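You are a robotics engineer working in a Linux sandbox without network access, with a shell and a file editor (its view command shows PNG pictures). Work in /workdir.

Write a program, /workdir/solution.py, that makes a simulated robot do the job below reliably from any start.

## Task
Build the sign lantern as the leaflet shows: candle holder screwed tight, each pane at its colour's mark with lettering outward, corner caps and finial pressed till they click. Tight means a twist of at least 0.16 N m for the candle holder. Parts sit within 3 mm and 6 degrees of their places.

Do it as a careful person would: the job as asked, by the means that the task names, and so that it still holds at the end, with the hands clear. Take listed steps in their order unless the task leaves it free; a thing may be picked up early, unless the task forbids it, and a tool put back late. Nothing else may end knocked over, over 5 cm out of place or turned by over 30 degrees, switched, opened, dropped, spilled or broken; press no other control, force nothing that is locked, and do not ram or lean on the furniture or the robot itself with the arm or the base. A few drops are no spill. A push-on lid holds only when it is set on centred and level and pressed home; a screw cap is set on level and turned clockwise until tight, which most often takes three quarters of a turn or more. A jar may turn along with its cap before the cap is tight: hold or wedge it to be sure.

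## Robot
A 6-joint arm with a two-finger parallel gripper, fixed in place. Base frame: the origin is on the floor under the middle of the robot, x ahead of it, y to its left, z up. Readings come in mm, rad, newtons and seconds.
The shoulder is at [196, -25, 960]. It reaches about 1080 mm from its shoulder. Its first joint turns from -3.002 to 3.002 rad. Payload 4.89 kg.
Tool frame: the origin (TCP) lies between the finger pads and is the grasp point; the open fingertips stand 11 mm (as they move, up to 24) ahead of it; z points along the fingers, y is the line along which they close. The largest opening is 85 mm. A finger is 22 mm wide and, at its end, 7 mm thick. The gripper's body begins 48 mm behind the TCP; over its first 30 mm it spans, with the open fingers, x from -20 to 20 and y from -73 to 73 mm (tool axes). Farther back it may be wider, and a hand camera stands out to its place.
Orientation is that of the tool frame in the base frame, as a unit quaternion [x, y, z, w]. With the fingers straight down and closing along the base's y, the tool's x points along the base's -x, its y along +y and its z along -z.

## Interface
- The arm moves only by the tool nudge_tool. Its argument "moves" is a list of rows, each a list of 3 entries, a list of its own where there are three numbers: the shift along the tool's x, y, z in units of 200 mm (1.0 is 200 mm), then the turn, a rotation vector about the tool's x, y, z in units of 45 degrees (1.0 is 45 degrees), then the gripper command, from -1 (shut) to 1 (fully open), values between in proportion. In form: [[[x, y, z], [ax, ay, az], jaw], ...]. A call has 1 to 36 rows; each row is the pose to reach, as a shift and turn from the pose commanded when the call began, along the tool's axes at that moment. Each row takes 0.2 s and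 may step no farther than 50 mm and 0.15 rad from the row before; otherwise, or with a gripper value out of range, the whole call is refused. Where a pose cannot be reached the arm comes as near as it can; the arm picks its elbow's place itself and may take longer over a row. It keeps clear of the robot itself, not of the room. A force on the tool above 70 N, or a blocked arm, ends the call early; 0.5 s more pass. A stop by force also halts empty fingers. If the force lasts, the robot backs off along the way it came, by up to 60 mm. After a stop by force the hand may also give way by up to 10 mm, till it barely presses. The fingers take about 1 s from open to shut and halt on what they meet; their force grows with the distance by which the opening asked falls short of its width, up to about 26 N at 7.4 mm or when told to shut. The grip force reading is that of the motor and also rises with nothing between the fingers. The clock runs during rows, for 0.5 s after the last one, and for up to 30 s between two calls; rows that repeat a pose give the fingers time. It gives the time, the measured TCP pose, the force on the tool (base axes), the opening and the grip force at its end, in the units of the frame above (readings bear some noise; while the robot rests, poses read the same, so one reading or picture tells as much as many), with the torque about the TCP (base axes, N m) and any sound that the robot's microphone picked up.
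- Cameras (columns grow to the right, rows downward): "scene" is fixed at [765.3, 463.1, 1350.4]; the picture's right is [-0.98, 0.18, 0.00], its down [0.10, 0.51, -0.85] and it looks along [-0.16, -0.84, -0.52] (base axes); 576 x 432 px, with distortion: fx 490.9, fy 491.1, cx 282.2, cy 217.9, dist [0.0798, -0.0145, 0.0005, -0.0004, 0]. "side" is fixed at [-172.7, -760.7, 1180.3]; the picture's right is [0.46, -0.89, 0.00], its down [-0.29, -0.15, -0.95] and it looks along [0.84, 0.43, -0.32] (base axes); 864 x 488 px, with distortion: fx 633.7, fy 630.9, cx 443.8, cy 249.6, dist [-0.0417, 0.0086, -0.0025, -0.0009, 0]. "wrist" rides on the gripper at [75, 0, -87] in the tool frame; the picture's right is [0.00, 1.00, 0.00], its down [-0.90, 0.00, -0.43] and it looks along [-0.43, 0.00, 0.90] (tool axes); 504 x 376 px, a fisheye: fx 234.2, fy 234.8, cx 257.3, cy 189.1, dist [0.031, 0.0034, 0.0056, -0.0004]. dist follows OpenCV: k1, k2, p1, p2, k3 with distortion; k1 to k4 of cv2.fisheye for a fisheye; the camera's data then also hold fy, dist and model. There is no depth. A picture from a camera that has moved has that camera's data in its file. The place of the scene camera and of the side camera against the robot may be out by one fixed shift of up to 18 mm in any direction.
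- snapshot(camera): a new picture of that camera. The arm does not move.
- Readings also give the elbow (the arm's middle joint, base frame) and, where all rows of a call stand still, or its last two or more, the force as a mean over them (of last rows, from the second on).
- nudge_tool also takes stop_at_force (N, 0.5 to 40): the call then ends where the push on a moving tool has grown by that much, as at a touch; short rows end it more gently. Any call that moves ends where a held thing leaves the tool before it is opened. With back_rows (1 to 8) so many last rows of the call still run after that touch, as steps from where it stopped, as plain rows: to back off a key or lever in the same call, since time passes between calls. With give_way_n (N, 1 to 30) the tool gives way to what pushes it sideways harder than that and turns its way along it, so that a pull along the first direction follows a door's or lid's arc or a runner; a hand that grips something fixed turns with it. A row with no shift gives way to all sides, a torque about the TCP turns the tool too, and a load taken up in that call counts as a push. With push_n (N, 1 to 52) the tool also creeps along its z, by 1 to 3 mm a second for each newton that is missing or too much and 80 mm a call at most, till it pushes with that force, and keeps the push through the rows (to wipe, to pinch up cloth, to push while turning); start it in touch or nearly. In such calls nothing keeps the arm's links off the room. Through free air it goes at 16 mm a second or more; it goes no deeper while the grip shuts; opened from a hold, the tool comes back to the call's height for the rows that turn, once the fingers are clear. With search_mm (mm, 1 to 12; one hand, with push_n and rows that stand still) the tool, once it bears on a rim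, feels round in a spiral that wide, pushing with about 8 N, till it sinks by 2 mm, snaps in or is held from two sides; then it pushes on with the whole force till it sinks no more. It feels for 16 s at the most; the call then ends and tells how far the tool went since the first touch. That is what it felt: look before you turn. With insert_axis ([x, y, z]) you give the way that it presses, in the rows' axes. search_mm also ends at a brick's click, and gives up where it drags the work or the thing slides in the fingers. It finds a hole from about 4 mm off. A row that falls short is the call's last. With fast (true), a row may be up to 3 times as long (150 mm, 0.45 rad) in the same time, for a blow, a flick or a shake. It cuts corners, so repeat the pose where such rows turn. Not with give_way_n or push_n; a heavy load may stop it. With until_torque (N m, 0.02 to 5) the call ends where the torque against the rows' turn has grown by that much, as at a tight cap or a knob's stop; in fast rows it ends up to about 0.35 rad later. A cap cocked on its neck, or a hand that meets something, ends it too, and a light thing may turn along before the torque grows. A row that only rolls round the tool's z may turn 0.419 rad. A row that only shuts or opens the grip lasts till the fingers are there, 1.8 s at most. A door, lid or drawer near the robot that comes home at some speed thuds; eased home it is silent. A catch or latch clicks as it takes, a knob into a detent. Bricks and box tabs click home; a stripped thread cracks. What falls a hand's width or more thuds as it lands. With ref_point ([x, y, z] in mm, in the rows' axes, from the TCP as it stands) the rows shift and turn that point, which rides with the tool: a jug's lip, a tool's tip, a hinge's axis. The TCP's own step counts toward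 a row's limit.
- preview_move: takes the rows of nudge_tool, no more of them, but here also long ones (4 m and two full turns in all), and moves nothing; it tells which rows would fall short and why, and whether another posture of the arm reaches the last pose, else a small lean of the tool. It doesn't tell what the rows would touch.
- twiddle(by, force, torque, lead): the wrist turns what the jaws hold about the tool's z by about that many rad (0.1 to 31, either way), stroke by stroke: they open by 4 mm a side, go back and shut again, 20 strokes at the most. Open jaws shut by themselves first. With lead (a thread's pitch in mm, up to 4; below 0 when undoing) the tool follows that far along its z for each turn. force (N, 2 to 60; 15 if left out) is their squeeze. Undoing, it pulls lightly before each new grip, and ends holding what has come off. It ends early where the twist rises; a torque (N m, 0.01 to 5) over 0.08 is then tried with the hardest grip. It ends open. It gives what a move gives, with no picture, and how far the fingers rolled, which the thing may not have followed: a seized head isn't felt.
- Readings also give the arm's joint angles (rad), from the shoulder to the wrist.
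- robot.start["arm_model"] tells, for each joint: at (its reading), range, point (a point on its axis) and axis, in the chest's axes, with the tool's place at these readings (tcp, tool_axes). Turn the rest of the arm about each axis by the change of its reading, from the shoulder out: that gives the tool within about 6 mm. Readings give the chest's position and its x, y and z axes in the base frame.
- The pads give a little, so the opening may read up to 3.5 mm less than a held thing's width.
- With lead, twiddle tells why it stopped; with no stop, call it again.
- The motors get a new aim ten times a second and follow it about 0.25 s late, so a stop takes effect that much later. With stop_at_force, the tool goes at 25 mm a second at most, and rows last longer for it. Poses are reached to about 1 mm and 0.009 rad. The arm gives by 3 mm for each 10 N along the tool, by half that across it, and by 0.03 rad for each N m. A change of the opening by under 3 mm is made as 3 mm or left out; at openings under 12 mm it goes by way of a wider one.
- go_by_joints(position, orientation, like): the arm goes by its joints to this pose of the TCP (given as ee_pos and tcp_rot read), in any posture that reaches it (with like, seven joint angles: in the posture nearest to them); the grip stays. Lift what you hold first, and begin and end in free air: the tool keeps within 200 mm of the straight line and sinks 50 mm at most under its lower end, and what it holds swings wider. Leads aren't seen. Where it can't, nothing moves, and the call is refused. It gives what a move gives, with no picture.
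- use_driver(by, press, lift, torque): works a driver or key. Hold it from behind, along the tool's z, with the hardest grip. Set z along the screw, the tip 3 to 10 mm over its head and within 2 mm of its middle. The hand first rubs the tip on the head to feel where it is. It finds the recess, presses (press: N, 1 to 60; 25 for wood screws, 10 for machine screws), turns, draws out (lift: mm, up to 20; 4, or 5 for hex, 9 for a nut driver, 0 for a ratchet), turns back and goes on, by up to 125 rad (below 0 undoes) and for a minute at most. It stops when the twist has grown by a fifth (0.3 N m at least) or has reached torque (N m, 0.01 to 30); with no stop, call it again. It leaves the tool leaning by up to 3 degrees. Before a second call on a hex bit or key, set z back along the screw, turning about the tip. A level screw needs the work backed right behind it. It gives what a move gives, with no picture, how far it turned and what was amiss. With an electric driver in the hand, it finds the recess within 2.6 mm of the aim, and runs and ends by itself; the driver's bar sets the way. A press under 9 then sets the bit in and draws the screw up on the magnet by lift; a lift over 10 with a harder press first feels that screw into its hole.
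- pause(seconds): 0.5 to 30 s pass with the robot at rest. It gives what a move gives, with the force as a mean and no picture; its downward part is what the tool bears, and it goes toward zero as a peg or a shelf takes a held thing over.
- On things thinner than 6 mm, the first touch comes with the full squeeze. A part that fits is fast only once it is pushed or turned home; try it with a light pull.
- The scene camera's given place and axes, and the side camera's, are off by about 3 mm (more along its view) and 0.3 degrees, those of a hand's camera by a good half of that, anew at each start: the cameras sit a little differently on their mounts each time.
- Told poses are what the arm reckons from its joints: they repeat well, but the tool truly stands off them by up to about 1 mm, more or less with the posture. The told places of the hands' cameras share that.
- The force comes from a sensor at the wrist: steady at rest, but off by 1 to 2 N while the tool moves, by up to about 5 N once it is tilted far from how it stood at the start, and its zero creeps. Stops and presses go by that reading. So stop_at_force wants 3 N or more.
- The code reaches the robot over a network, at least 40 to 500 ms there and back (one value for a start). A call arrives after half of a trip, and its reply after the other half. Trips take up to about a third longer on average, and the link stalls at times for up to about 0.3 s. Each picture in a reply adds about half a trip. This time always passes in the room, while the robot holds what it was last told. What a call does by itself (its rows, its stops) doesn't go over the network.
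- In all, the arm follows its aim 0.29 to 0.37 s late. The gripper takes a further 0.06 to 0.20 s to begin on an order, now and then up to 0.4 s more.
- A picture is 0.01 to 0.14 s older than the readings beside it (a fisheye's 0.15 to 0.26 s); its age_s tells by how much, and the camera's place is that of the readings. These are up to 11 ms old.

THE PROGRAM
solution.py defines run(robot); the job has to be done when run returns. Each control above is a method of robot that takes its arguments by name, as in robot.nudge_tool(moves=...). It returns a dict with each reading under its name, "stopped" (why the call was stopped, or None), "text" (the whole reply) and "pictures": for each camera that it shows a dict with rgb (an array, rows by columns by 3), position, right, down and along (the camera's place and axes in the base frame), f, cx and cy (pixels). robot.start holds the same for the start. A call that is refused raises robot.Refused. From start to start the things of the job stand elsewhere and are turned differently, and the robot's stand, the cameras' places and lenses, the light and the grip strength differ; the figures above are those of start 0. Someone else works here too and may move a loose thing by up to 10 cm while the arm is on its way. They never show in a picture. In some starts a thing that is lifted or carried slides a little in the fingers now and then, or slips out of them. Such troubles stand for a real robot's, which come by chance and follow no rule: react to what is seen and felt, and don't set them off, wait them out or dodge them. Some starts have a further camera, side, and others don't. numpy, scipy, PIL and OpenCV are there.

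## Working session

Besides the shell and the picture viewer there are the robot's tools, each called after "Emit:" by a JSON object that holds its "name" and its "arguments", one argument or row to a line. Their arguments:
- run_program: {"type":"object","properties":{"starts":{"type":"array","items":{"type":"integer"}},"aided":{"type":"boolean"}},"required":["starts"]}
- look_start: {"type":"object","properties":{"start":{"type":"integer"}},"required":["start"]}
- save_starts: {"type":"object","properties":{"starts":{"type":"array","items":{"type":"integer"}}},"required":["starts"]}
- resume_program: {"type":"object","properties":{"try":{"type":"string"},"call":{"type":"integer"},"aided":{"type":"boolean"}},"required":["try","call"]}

Start 0 reads:
clock: 0.0
ee_pos: [121.0, -414.7, 979.6]
tcp_rot: [0.0, 1.0, 0.0, 0.0]
contact_force: [0.0, 0.0, 0.0]
ft_torque: [0.0, 0.0, 0.0]
grip_width: 85.2
grip_force: 0.1
joint angles: [-1.751, -0.145, 0.0, 2.133, 1.988, 1.571, -1.751]
elbow: [78.0, 59.1, 1381.0]
chest position: [0.1, 0.0, 960.2]
chest axes: [[1.0, 0.0004, 0.0], [-0.0004, 1.0, 0.0], [0.0, 0.0, 1.0]]
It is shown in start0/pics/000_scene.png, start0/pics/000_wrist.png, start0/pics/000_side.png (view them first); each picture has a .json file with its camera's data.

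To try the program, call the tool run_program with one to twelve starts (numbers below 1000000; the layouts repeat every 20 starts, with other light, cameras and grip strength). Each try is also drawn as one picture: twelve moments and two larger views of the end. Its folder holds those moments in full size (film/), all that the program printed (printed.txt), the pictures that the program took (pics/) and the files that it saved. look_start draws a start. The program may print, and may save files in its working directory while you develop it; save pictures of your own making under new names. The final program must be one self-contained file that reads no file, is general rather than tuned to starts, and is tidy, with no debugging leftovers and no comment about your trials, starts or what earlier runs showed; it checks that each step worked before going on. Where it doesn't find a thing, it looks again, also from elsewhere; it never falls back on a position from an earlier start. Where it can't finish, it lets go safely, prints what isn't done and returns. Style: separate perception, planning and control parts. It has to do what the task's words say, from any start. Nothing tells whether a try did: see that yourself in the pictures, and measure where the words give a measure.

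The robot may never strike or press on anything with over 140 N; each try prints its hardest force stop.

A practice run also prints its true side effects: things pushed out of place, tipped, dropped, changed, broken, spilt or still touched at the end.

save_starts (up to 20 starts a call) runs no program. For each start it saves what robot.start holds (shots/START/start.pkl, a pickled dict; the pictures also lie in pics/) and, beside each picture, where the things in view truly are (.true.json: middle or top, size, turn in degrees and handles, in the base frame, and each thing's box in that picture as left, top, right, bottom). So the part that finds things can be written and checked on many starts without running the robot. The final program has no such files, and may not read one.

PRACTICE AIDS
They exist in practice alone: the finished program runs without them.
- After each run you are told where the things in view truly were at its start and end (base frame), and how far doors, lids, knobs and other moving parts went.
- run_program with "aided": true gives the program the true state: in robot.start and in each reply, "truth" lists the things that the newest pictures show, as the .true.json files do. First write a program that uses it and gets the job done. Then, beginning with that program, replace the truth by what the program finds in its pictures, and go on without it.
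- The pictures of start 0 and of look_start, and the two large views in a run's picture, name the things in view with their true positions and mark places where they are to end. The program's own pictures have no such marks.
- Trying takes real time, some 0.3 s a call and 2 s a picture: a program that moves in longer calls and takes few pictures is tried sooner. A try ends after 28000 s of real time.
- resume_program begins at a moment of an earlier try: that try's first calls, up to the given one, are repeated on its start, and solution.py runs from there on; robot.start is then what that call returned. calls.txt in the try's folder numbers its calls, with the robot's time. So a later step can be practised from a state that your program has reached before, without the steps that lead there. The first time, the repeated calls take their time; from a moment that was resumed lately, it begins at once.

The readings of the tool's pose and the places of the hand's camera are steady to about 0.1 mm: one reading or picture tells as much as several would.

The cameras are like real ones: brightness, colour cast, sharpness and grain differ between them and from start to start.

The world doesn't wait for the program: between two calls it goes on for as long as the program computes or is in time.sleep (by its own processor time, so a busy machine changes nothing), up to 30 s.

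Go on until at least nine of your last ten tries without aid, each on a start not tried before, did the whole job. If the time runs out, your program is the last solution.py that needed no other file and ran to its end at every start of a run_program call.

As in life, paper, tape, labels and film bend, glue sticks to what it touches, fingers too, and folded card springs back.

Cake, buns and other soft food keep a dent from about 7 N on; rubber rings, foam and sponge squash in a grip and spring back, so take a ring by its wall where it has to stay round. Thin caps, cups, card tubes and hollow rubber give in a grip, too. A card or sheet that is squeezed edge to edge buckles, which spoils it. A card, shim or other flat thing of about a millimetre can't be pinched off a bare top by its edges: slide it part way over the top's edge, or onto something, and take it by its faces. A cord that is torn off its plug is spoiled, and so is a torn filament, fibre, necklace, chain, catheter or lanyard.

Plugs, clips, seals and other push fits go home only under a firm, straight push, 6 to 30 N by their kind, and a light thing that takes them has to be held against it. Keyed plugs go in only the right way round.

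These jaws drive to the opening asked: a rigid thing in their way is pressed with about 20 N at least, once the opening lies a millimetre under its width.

```bash
cd /workdir; ls -laR . | head -50; cat start0/pics/*.json; nproc; free -g; python3 -c "import cv2, scipy, numpy; print(cv2.__version__, scipy.__version__, numpy.__version__)"; pip list 2>/dev/null
```

```text
.:
total 16
drwxr-xr-x  4 agent agent 4096 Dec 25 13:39 .
drwxr-xr-x 22 root  root  4096 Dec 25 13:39 ..
drwxr-xr-x  2 agent agent 4096 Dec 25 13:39 pics
drwxr-xr-x  3 agent agent 4096 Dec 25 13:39 start0

./pics:
total 8
drwxr-xr-x 2 agent agent 4096 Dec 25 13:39 .
drwxr-xr-x 4 agent agent 4096 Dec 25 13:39 ..

./start0:
total 12
drwxr-xr-x 3 agent agent 4096 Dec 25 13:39 .
drwxr-xr-x 4 agent agent 4096 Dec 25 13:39 ..
drwxr-xr-x 2 agent agent 4096 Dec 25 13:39 pics

./start0/pics:
total 1320
drwxr-xr-x 2 agent agent   4096 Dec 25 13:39 .
drwxr-xr-x 3 agent agent   4096 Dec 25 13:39 ..
-rw-r--r-- 1 agent agent    274 Jan  1  1970 000_scene.json
-rw-r--r-- 1 agent agent 390427 Jan  1  1970 000_scene.png
-rw-r--r-- 1 agent agent    278 Jan  1  1970 000_side.json
-rw-r--r-- 1 agent agent 675099 Jan  1  1970 000_side.png
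-rw-r--r-- 1 agent agent    269 Jan  1  1970 000_wrist.json
-rw-r--r-- 1 agent agent 259639 Jan  1  1970 000_wrist.png
{"position": [765.3, 463.1, 1350.4], "right": [-0.9833, 0.1822, 0.0], "down": [0.0952, 0.514, -0.8525], "along": [-0.1553, -0.8382, -0.5227], "f": 490.9, "cx": 282.2, "cy": 217.9, "fy": 491.1, "dist": [0.0798, -0.0145, 0.0005, -0.0004, 0], "model": "radial", "age_s": 0.033}{"position": [-172.7, -760.7, 1180.3], "right": [0.4552, -0.8904, 0.0], "down": [-0.2881, -0.1473, -0.9462], "along": [0.8425, 0.4307, -0.3236], "f": 633.7, "cx": 443.8, "cy": 249.6, "fy": 630.9, "dist": [-0.0417, 0.0086, -0.0025, -0.0009, 0], "model": "radial", "age_s": 0.028}{"position": [46.8, -414.3, 1066.9], "right": [-0.0014, 1.0, -0.0001], "down": [0.9023, 0.0013, 0.4311], "along": [0.4311, 0.0005, -0.9023], "f": 234.2, "cx": 257.3, "cy": 189.1, "fy": 234.8, "dist": [0.031, 0.0034, 0.0056, -0.0004], "model": "fisheye", "age_s": 0.192}2
               total        used        free      shared  buff/cache   available
Mem:               3           0           3           0           0           3
Swap:              0           0           0
4.12.0 1.16.1 2.3.5
```

View /workdir/start0/pics/000_scene.png

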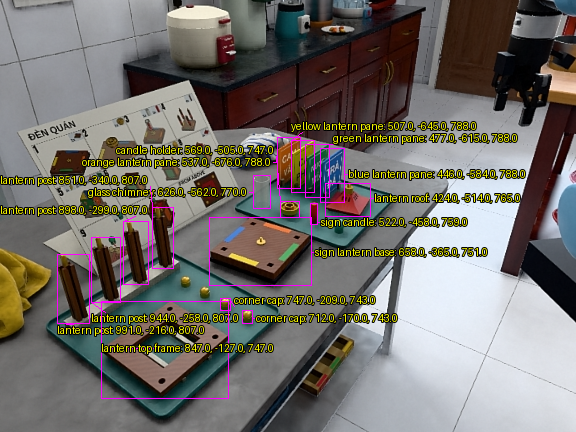

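View /workdir/start0/pics/000_wrist.png

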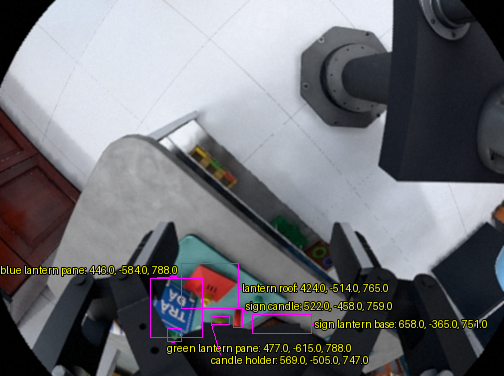

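View /workdir/start0/pics/000_side.png

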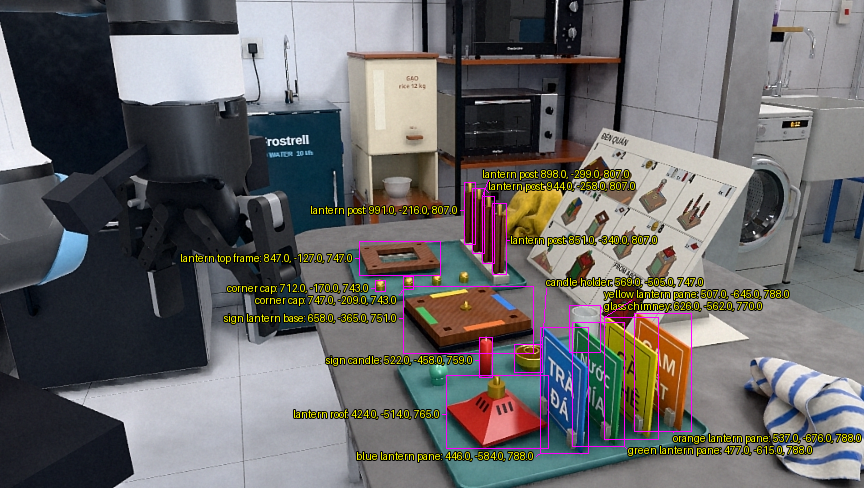

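Emit:
{"name": "save_starts", "arguments": {
  "starts": [0,1,2,3,4,5,6,7,8,9,10,11,12,13,14,15,16,17,18,19]
}}

```text
shots/0: start.pkl, pics/000_scene.true.json, pics/000_wrist.true.json, pics/000_side.true.json
shots/1: start.pkl, pics/000_scene.true.json, pics/000_wrist.true.json, pics/000_side.true.json
shots/2: start.pkl, pics/000_scene.true.json, pics/000_wrist.true.json, pics/000_side.true.json
shots/3: start.pkl, pics/000_scene.true.json, pics/000_wrist.true.json, pics/000_side.true.json
shots/4: start.pkl, pics/000_scene.true.json, pics/000_wrist.true.json, pics/000_side.true.json
shots/5: start.pkl, pics/000_scene.true.json, pics/000_wrist.true.json, pics/000_side.true.json
shots/6: start.pkl, pics/000_scene.true.json, pics/000_wrist.true.json, pics/000_side.true.json
shots/7: start.pkl, pics/000_scene.true.json, pics/000_wrist.true.json, pics/000_side.true.json
shots/8: start.pkl, pics/000_scene.true.json, pics/000_wrist.true.json, pics/000_side.true.json
shots/9: start.pkl, pics/000_scene.true.json, pics/000_wrist.true.json, pics/000_side.true.json
shots/10: start.pkl, pics/000_scene.true.json, pics/000_wrist.true.json, pics/000_side.true.json
shots/11: start.pkl, pics/000_scene.true.json, pics/000_wrist.true.json, pics/000_side.true.json
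shots/12: start.pkl, pics/000_scene.true.json, pics/000_wrist.true.json, pics/000_side.true.json
shots/13: start.pkl, pics/000_scene.true.json, pics/000_wrist.true.json, pics/000_side.true.json
shots/14: start.pkl, pics/000_scene.true.json, pics/000_wrist.true.json, pics/000_side.true.json
shots/15: start.pkl, pics/000_scene.true.json, pics/000_wrist.true.json, pics/000_side.true.json
shots/16: start.pkl, pics/000_scene.true.json, pics/000_wrist.true.json, pics/000_side.true.json
shots/17: start.pkl, pics/000_scene.true.json, pics/000_wrist.true.json, pics/000_side.true.json
shots/18: start.pkl, pics/000_scene.true.json, pics/000_wrist.true.json, pics/000_side.true.json
shots/19: start.pkl, pics/000_scene.true.json, pics/000_wrist.true.json, pics/000_side.true.json
```

```bash
cd /workdir; ls -R shots/0; python3 -c "
import json,pickle
for c in ['scene','side','wrist']:
    d=json.load(open(f'shots/0/pics/000_{c}.true.json'))
    print(c)
    for t in (d if isinstance(d,list) else d.items()): print(t)
s=pickle.load(open('shots/0/start.pkl','rb'))
for k,v in s.items():
    if k!='pictures': print(k,':',v)
for k,v in s['pictures'].items(): print(k,{a:(b if a!='rgb' else b.shape) for a,b in v.items()})
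"
```

```text
shots/0:
pics
start.pkl

shots/0/pics:
000_scene.json
000_scene.png
000_scene.true.json
000_side.json
000_side.png
000_side.true.json
000_wrist.json
000_wrist.png
000_wrist.true.json
scene
('time_s', 0.0)
('things', [{'name': 'sign lantern base', 'centre': [658.0, -365.0, 751.0], 'size': [156.0, 156.0, 41.0], 'yaw': -130.0, 'tilt': 0, 'foot_top_z': [730.0, 771.0], 'box': [209, 217, 311, 285]}, {'name': 'sign candle', 'centre': [522.0, -458.0, 759.0], 'size': [16.0, 16.0, 50.0], 'yaw': -135.0, 'tilt': 0, 'foot_top_z': [734.0, 784.0], 'box': [310, 203, 317, 224]}, {'name': 'glass chimney', 'centre': [626.0, -562.0, 770.0], 'size': [38.0, 38.0, 72.0], 'yaw': -135.0, 'tilt': 0, 'foot_top_z': [734.0, 806.0], 'box': [253, 175, 270, 208]}, {'name': 'lantern post', 'centre': [991.0, -216.0, 807.0], 'size': [18.0, 18.0, 145.0], 'yaw': -138.0, 'tilt': 0, 'foot_top_z': [735.0, 880.0], 'box': [57, 254, 89, 323]}, {'name': 'lantern post', 'centre': [944.0, -258.0, 807.0], 'size': [18.0, 18.0, 145.0], 'yaw': -138.0, 'tilt': 0, 'foot_top_z': [735.0, 880.0], 'box': [91, 237, 120, 302]}, {'name': 'lantern post', 'centre': [898.0, -299.0, 807.0], 'size': [18.0, 18.0, 145.0], 'yaw': -138.0, 'tilt': 0, 'foot_top_z': [735.0, 880.0], 'box': [123, 221, 148, 284]}, {'name': 'lantern post', 'centre': [851.0, -340.0, 807.0], 'size': [18.0, 18.0, 145.0], 'yaw': -138.0, 'tilt': 0, 'foot_top_z': [735.0, 880.0], 'box': [152, 207, 173, 268]}, {'name': 'green lantern pane', 'centre': [477.0, -615.0, 788.0], 'size': [100.0, 3.0, 108.0], 'yaw': -135.0, 'tilt': 1, 'foot_top_z': [734.0, 842.0], 'box': [305, 144, 329, 197]}, {'name': 'orange lantern pane', 'centre': [537.0, -676.0, 788.0], 'size': [100.0, 3.0, 108.0], 'yaw': -135.0, 'tilt': 1, 'foot_top_z': [734.0, 842.0], 'box': [277, 137, 300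, 188]}, {'name': 'blue lantern pane', 'centre': [446.0, -584.0, 788.0], 'size': [100.0, 3.0, 108.0], 'yaw': -135.0, 'tilt': 1, 'foot_top_z': [734.0, 842.0], 'box': [320, 148, 344, 202]}, {'name': 'yellow lantern pane', 'centre': [507.0, -645.0, 788.0], 'size': [100.0, 3.0, 108.0], 'yaw': -135.0, 'tilt': 1, 'foot_top_z': [734.0, 842.0], 'box': [291, 140, 314, 192]}, {'name': 'lantern top frame', 'centre': [847.0, -127.0, 747.0], 'size': [140.0, 140.0, 10.0], 'yaw': -138.0, 'tilt': 0, 'foot_top_z': [742.0, 752.0], 'box': [101, 301, 228, 398]}, {'name': 'lantern roof', 'centre': [424.0, -514.0, 765.0], 'size': [86.0, 86.0, 63.0], 'yaw': -125.0, 'tilt': 0, 'foot_top_z': [734.0, 797.0], 'box': [325, 183, 370, 216]}, {'name': 'candle holder', 'centre': [569.0, -505.0, 747.0], 'size': [45.0, 45.0, 26.0], 'yaw': -135.0, 'tilt': 0, 'foot_top_z': [734.0, 760.0], 'box': [280, 201, 299, 217]}, {'name': 'corner cap', 'centre': [712.0, -170.0, 743.0], 'size': [17.0, 17.0, 19.0], 'yaw': -138.0, 'tilt': 0, 'foot_top_z': [734.0, 753.0], 'box': [242, 310, 252, 323]}, {'name': 'corner cap', 'centre': [747.0, -209.0, 743.0], 'size': [17.0, 17.0, 19.0], 'yaw': -138.0, 'tilt': 0, 'foot_top_z': [734.0, 753.0], 'box': [220, 298, 230, 310]}])
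side
('time_s', 0.0)
('things', [{'name': 'sign lantern base', 'centre': [658.0, -365.0, 751.0], 'size': [156.0, 156.0, 41.0], 'yaw': -130.0, 'tilt': 0, 'foot_top_z': [730.0, 771.0], 'box': [403, 286, 533, 353]}, {'name': 'sign candle', 'centre': [522.0, -458.0, 759.0], 'size': [16.0, 16.0, 50.0], 'yaw': -135.0, 'tilt': 0, 'foot_top_z': [734.0, 784.0], 'box': [479, 337, 492, 377]}, {'name': 'glass chimney', 'centre': [626.0, -562.0, 770.0], 'size': [38.0, 38.0, 72.0], 'yaw': -135.0, 'tilt': 0, 'foot_top_z': [734.0, 806.0], 'box': [569, 305, 600, 352]}, {'name': 'lantern post', 'centre': [991.0, -216.0, 807.0], 'size': [18.0, 18.0, 145.0], 'yaw': -138.0, 'tilt': 0, 'foot_top_z': [735.0, 880.0], 'box': [464, 182, 475, 244]}, {'name': 'lantern post', 'centre': [944.0, -258.0, 807.0], 'size': [18.0, 18.0, 145.0], 'yaw': -138.0, 'tilt': 0, 'foot_top_z': [735.0, 880.0], 'box': [472, 188, 484, 253]}, {'name': 'lantern post', 'centre': [898.0, -299.0, 807.0], 'size': [18.0, 18.0, 145.0], 'yaw': -138.0, 'tilt': 0, 'foot_top_z': [735.0, 880.0], 'box': [482, 196, 494, 263]}, {'name': 'lantern post', 'centre': [851.0, -340.0, 807.0], 'size': [18.0, 18.0, 145.0], 'yaw': -138.0, 'tilt': 0, 'foot_top_z': [735.0, 880.0], 'box': [492, 203, 506, 274]}, {'name': 'green lantern pane', 'centre': [477.0, -615.0, 788.0], 'size': [100.0, 3.0, 108.0], 'yaw': -135.0, 'tilt': 1, 'foot_top_z': [734.0, 842.0], 'box': [572, 322, 624, 446]}, {'name': 'orange lantern pane', 'centre': [537.0, -676.0, 788.0], 'size': [100.0, 3.0, 108.0], 'yaw': -135.0, 'tilt': 1, 'foot_top_z': [734.0, 842.0], 'box': [634, 313, 691, 431]}, {'name': 'blue lantern pane', 'centre': [446.0, -584.0, 788.0], 'size': [100.0, 3.0, 108.0], 'yaw': -135.0, 'tilt': 1, 'foot_top_z': [734.0, 842.0], 'box': [540, 327, 588, 453]}, {'name':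 'yellow lantern pane', 'centre': [507.0, -645.0, 788.0], 'size': [100.0, 3.0, 108.0], 'yaw': -135.0, 'tilt': 1, 'foot_top_z': [734.0, 842.0], 'box': [604, 317, 658, 439]}, {'name': 'lantern top frame', 'centre': [847.0, -127.0, 747.0], 'size': [140.0, 140.0, 10.0], 'yaw': -138.0, 'tilt': 0, 'foot_top_z': [742.0, 752.0], 'box': [359, 241, 440, 275]}, {'name': 'lantern roof', 'centre': [424.0, -514.0, 765.0], 'size': [86.0, 86.0, 63.0], 'yaw': -125.0, 'tilt': 0, 'foot_top_z': [734.0, 797.0], 'box': [446, 375, 548, 448]}, {'name': 'candle holder', 'centre': [569.0, -505.0, 747.0], 'size': [45.0, 45.0, 26.0], 'yaw': -135.0, 'tilt': 0, 'foot_top_z': [734.0, 760.0], 'box': [514, 344, 542, 372]}, {'name': 'corner cap', 'centre': [712.0, -170.0, 743.0], 'size': [17.0, 17.0, 19.0], 'yaw': -138.0, 'tilt': 0, 'foot_top_z': [734.0, 753.0], 'box': [375, 280, 385, 291]}, {'name': 'corner cap', 'centre': [747.0, -209.0, 743.0], 'size': [17.0, 17.0, 19.0], 'yaw': -138.0, 'tilt': 0, 'foot_top_z': [734.0, 753.0], 'box': [403, 276, 413, 289]}])
wrist
('time_s', 0.0)
('things', [{'name': 'sign lantern base', 'centre': [658.0, -365.0, 751.0], 'size': [156.0, 156.0, 41.0], 'yaw': -130.0, 'tilt': 0, 'foot_top_z': [730.0, 771.0], 'box': [252, 314, 311, 333]}, {'name': 'sign candle', 'centre': [522.0, -458.0, 759.0], 'size': [16.0, 16.0, 50.0], 'yaw': -135.0, 'tilt': 0, 'foot_top_z': [734.0, 784.0], 'box': [233, 308, 242, 327]}, {'name': 'glass chimney', 'centre': [626.0, -562.0, 770.0], 'size': [38.0, 38.0, 72.0], 'yaw': -135.0, 'tilt': 0, 'foot_top_z': [734.0, 806.0]}, {'name': 'lantern post', 'centre': [991.0, -216.0, 807.0], 'size': [18.0, 18.0, 145.0], 'yaw': -138.0, 'tilt': 0, 'foot_top_z': [735.0, 880.0]}, {'name': 'lantern post', 'centre': [944.0, -258.0, 807.0], 'size': [18.0, 18.0, 145.0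], 'yaw': -138.0, 'tilt': 0, 'foot_top_z': [735.0, 880.0]}, {'name': 'lantern post', 'centre': [898.0, -299.0, 807.0], 'size': [18.0, 18.0, 145.0], 'yaw': -138.0, 'tilt': 0, 'foot_top_z': [735.0, 880.0]}, {'name': 'lantern post', 'centre': [851.0, -340.0, 807.0], 'size': [18.0, 18.0, 145.0], 'yaw': -138.0, 'tilt': 0, 'foot_top_z': [735.0, 880.0]}, {'name': 'green lantern pane', 'centre': [477.0, -615.0, 788.0], 'size': [100.0, 3.0, 108.0], 'yaw': -135.0, 'tilt': 1, 'foot_top_z': [734.0, 842.0], 'box': [167, 328, 181, 341]}, {'name': 'orange lantern pane', 'centre': [537.0, -676.0, 788.0], 'size': [100.0, 3.0, 108.0], 'yaw': -135.0, 'tilt': 1, 'foot_top_z': [734.0, 842.0]}, {'name': 'blue lantern pane', 'centre': [446.0, -584.0, 788.0], 'size': [100.0, 3.0, 108.0], 'yaw': -135.0, 'tilt': 1, 'foot_top_z': [734.0, 842.0], 'box': [150, 278, 202, 337]}, {'name': 'yellow lantern pane', 'centre': [507.0, -645.0, 788.0], 'size': [100.0, 3.0, 108.0], 'yaw': -135.0, 'tilt': 1, 'foot_top_z': [734.0, 842.0]}, {'name': 'lantern top frame', 'centre': [847.0, -127.0, 747.0], 'size': [140.0, 140.0, 10.0], 'yaw': -138.0, 'tilt': 0, 'foot_top_z': [742.0, 752.0]}, {'name': 'lantern roof', 'centre': [424.0, -514.0, 765.0], 'size': [86.0, 86.0, 63.0], 'yaw': -125.0, 'tilt': 0, 'foot_top_z': [734.0, 797.0], 'box': [181, 263, 238, 308]}, {'name': 'candle holder', 'centre': [569.0, -505.0, 747.0], 'size': [45.0, 45.0, 26.0], 'yaw': -135.0, 'tilt': 0, 'foot_top_z': [734.0, 760.0], 'box': [211, 316, 229, 324]}, {'name': 'corner cap', 'centre': [712.0, -170.0, 743.0], 'size': [17.0, 17.0, 19.0], 'yaw': -138.0, 'tilt': 0, 'foot_top_z': [734.0, 753.0]}, {'name': 'corner cap', 'centre': [747.0, -209.0, 743.0], 'size': [17.0, 17.0, 19.0], 'yaw': -138.0, 'tilt': 0, 'foot_top_z': [734.0, 753.0]}])
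stopped : None
text : clock: 0.0
ee_pos: [121.0, -414.7, 979.6]
tcp_rot: [0.0, 1.0, 0.0, 0.0]
contact_force: [0.0, 0.0, 0.0]
ft_torque: [0.0, 0.0, 0.0]
grip_width: 85.2
grip_force: 0.1
joint angles: [-1.751, -0.145, 0.0, 2.133, 1.988, 1.571, -1.751]
elbow: [78.0, 59.1, 1381.0]
chest position: [0.1, 0.0, 960.2]
chest axes: [[1.0, 0.0004, 0.0], [-0.0004, 1.0, 0.0], [0.0, 0.0, 1.0]]
clock : 0.0
ee_pos : [121.0, -414.7, 979.6]
tcp_rot : [0.0, 1.0, 0.0, 0.0]
contact_force : [0.0, 0.0, 0.0]
ft_torque : [0.0, 0.0, 0.0]
grip_width : 85.2
grip_force : 0.1
joint angles : [-1.751, -0.145, 0.0, 2.133, 1.988, 1.571, -1.751]
elbow : [78.0, 59.1, 1381.0]
chest position : [0.1, 0.0, 960.2]
chest axes : [[1.0, 0.0004, 0.0], [-0.0004, 1.0, 0.0], [0.0, 0.0, 1.0]]
arm_model : {'at': [-1.75057, -0.14451, 0.0, 2.13227, 1.9881, 1.57062, -1.75091], 'range': [[-2.96706, 2.96706], [-1.65806, 1.95477], [0.0, 0.0], [0.03491, 2.86234], [-1.15192, 4.76475], [-2.96706, 2.96706], [-3.05433, 3.05433]], 'point': [[60.0, 0.0, 0.0], [195.8, -24.7, 0.0], [195.8, -24.7, 0.0], [77.8, 59.0, 420.6], [13.7, -293.7, 261.8], [138.7, -316.4, 261.8], [120.8, -414.8, 161.8]], 'axis': [[0.0, 0.0, 1.0], [0.9839, -0.1788, 0.0], [0.0, 0.0, 0.0], [0.9839, -0.1788, 0.0], [-0.9839, 0.1788, 0.0], [0.1788, 0.9839, -0.0002], [0.0002, -0.0002, -1.0]], 'slides': [False, False, False, False, False, False, False], 'tcp': [120.9, -414.8, 19.8], 'tool_axes': [[-1.0, -0.0002, -0.0002], [-0.0002, 1.0, -0.0002], [0.0002, -0.0002, -1.0]]}
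scene {'position': array([ 765.3,  463.1, 1350.4]), 'right': array([-0.9833,  0.1822,  0.    ]), 'down': array([ 0.0952,  0.514 , -0.8525]), 'along': array([-0.1553, -0.8382, -0.5227]), 'f': 490.9, 'cx': 282.2, 'cy': 217.9, 'fy': 491.1, 'dist': array([ 0.0798, -0.0145,  0.0005, -0.0004,  0.    ]), 'model': 'radial', 'age_s': 0.033, 'rgb': (432, 576, 3)}
wrist {'position': array([  46.8, -414.3, 1066.9]), 'right': array([-1.4e-03,  1.0e+00, -1.0e-04]), 'down': array([0.9023, 0.0013, 0.4311]), 'along': array([ 4.311e-01,  5.000e-04, -9.023e-01]), 'f': 234.2, 'cx': 257.3, 'cy': 189.1, 'fy': 234.8, 'dist': array([ 0.031 ,  0.0034,  0.0056, -0.0004]), 'model': 'fisheye', 'age_s': 0.192, 'rgb': (376, 504, 3)}
side {'position': array([-172.7, -760.7, 1180.3]), 'right': array([ 0.4552, -0.8904,  0.    ]), 'down': array([-0.2881, -0.1473, -0.9462]), 'along': array([ 0.8425,  0.4307, -0.3236]), 'f': 633.7, 'cx': 443.8, 'cy': 249.6, 'fy': 630.9, 'dist': array([-0.0417,  0.0086, -0.0025, -0.0009,  0.    ]), 'model': 'radial', 'age_s': 0.028, 'rgb': (488, 864, 3)}
```

```bash
cd /workdir; mkdir -p dev tmp; python3 -c "
import json,pickle,cv2,numpy as np
ims=[]
for i in range(20):
    s=pickle.load(open(f'shots/{i}/start.pkl','rb'))
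    p=s['pictures']
    print(i, list(p), s['ee_pos'], s['tcp_rot'], s['chest position'], s['chest axes'][0], p['scene']['position'], p['scene']['rgb'].shape, p['scene']['f'], p['wrist']['rgb'].shape, p['wrist']['f'],p['wrist']['model'], p['wrist']['position']-np.array(s['ee_pos']))
    im=cv2.resize(p['scene']['rgb'][...,::-1].copy(),(480,360)); cv2.putText(im,str(i),(5,25),0,1,(0,0,255),2); ims.append(im)
for k in range(2):
    sub=ims[k*12:k*12+12]
    while len(sub)%4: sub.append(sub[0]*0)
    cv2.imwrite(f'tmp/scenes{k}.png',np.vstack([np.hstack(sub[r*4:r*4+4]) for r in range(len(sub)//4)]))
s=pickle.load(open(f'shots/0/start.pkl','rb'))
im=s['pictures']['side']['rgb'][...,::-1]
cv2.imwrite('tmp/a.png',cv2.resize(im[110:488,330:780],None,fx=3.3,fy=3.3,interpolation=cv2.INTER_CUBIC))
im=s['pictures']['scene']['rgb'][...,::-1]
cv2.imwrite('tmp/b.png',cv2.resize(im[70:432,0:420],None,fx=3.3,fy=3.3,interpolation=cv2.INTER_CUBIC))
"
```

```text
0 ['scene', 'wrist', 'side'] [121.0, -414.7, 979.6] [0.0, 1.0, 0.0, 0.0] [0.1, 0.0, 960.2] [1.0, 0.0004, 0.0] [ 765.3  463.1 1350.4] (432, 576, 3) 490.9 (376, 504, 3) 234.2 fisheye [-74.2   0.4  87.3]
1 ['scene', 'wrist', 'side'] [434.0, -121.7, 978.6] [0.0, 1.0, 0.0, 0.0] [0.2, -0.2, 960.0] [1.0, 0.0, 0.0] [-278.7 -758.3 1140.4] (432, 576, 3) 581.5 (376, 504, 3) 234.2 fisheye [-75.4   0.8  87. ]
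2 ['scene', 'wrist', 'side'] [460.2, -345.6, 1080.6] [0.0, 1.0, 0.0, 0.0] [-0.1, 0.0, 960.0] [1.0, 0.0, 0.0] [ 666.6  462.1 1441.7] (432, 576, 3) 468.5 (376, 504, 3) 234.2 fisheye [-75.6  -1.1  87.1]
3 ['scene', 'wrist', 'side'] [558.4, 53.1, 985.6] [-0.001, 1.0, 0.002, -0.001] [0.1, 0.1, 960.1] [1.0, 0.0004, 0.0] [ 965.   412.8 1203. ] (432, 576, 3) 498.5 (376, 504, 3) 234.2 fisheye [-75.1  -1.   87.4]
4 ['scene', 'wrist', 'side'] [321.5, -395.5, 1001.9] [0.0, 1.0, -0.001, 0.001] [0.1, -0.0, 959.8] [1.0, 0.0004, 0.0] [ 669.3  358.8 1345.3] (432, 576, 3) 472.0 (376, 504, 3) 234.2 fisheye [-75.5   1.3  87. ]
5 ['scene', 'wrist', 'side'] [309.4, -483.7, 1043.3] [0.0, 1.0, 0.0, 0.0] [0.2, 0.1, 960.0] [1.0, 0.0004, 0.0] [ 788.8  482.6 1342.2] (432, 576, 3) 484.3 (376, 504, 3) 234.2 fisheye [-74.2  -0.4  87.2]
6 ['scene', 'wrist', 'side'] [533.3, -74.7, 1061.0] [0.0, 1.0, 0.0, 0.001] [-0.0, 0.2, 959.9] [1.0, 0.0004, 0.0] [ 688.5  638.5 1106.8] (432, 576, 3) 488.8 (376, 504, 3) 234.2 fisheye [-75.7   0.1  87.1]
7 ['scene', 'wrist', 'side'] [202.9, -398.0, 1066.3] [0.0, 1.0, 0.0, 0.0] [-0.0, 0.0, 959.8] [1.0, 0.0, 0.0] [ 663.8  286.1 1485.7] (432, 576, 3) 439.4 (376, 504, 3) 234.2 fisheye [-74.3   0.9  87.2]
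8 ['scene', 'wrist', 'side'] [643.6, 51.0, 1028.4] [0.0, 1.0, 0.0, -0.001] [-0.0, -0.0, 960.0] [1.0, 0.0004, 0.0] [ 919.9  298.3 1328.1] (432, 576, 3) 480.0 (376, 504, 3) 234.2 fisheye [-74.5   0.2  87.1]
9 ['scene', 'wrist', 'side'] [505.0, -313.3, 1077.3] [0.0, 1.0, 0.0, 0.0] [0.2, -0.1, 960.0] [1.0, 0.0004, 0.0] [ 676.3  436.3 1409.4] (432, 576, 3) 471.8 (376, 504, 3) 234.2 fisheye [-75.6  -0.7  87. ]
10 ['scene', 'wrist', 'side'] [486.0, -358.2, 1022.8] [0.0, 1.0, 0.0, 0.0] [0.0, 0.1, 960.1] [1.0, 0.0, 0.0] [ 928.5  357.9 1413.8] (432, 576, 3) 447.5 (376, 504, 3) 234.2 fisheye [-74.6   1.2  87. ]
11 ['scene', 'wrist', 'side'] [454.6, -135.7, 1009.9] [-0.001, 1.0, 0.0, 0.0] [0.0, 0.1, 960.0] [1.0, 0.0004, 0.0] [-324.5 -493.4 1074. ] (432, 576, 3) 581.5 (376, 504, 3) 234.2 fisheye [-74.7   0.8  87.3]
12 ['scene', 'wrist', 'side'] [181.9, -408.2, 1017.7] [0.0, 1.0, 0.0, 0.0] [0.1, -0.0, 960.0] [1.0, 0.0, 0.0] [ 579.7  450.9 1334.5] (432, 576, 3) 489.4 (376, 504, 3) 234.2 fisheye [-74.5  -0.2  87.3]
13 ['scene', 'wrist', 'side'] [468.1, -331.5, 1072.5] [0.0, 1.0, 0.0, 0.0] [-0.2, -0.0, 959.8] [1.0, 0.0, 0.0] [ 683.2  206.3 1396.3] (432, 576, 3) 457.6 (376, 504, 3) 234.2 fisheye [-74.4  -0.2  87.1]
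14 ['scene', 'wrist', 'side'] [371.7, -508.9, 1053.1] [0.0, 1.0, 0.0, 0.0] [-0.1, 0.1, 959.9] [1.0, 0.0, 0.0] [ 554.   488.5 1100.4] (432, 576, 3) 456.6 (376, 504, 3) 234.2 fisheye [-74.6   0.7  87.1]
15 ['scene', 'wrist', 'side'] [424.2, -473.4, 1063.9] [-0.001, 1.0, 0.0, 0.0] [-0.1, 0.1, 960.0] [1.0, 0.0004, 0.0] [ 841.6  400.2 1346.5] (432, 576, 3) 493.1 (376, 504, 3) 234.2 fisheye [-75.    1.1  87.2]
16 ['scene', 'wrist', 'side'] [559.4, -109.2, 993.5] [-0.002, 1.0, -0.001, -0.001] [0.1, 0.0, 960.0] [1.0, 0.0004, 0.0] [ 761.6  538.  1067.5] (432, 576, 3) 510.3 (376, 504, 3) 234.2 fisheye [-74.8   1.   87.1]
17 ['scene', 'wrist', 'side'] [560.4, 6.4, 1055.7] [0.0, 1.0, 0.0, 0.0] [-0.1, -0.0, 959.8] [1.0, 0.0, 0.0] [ 679.5  578.2 1119.5] (432, 576, 3) 492.3 (376, 504, 3) 234.2 fisheye [-76.2  -0.4  87.2]
18 ['scene', 'wrist', 'side'] [453.6, 35.1, 982.4] [-0.001, 1.0, 0.0, 0.0] [0.1, 0.1, 959.9] [1.0, 0.0004, 0.0] [ 771.1  397.9 1419.7] (432, 576, 3) 456.8 (376, 504, 3) 234.2 fisheye [-75.3  -0.9  87.1]
19 ['scene', 'wrist', 'side'] [444.5, -459.0, 989.3] [-0.001, 1.0, 0.0, 0.0] [0.1, -0.1, 960.0] [1.0, 0.0004, 0.0] [ 789.5  219.8 1462. ] (432, 576, 3) 428.0 (376, 504, 3) 234.2 fisheye [-76.    0.7  87.2]
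```

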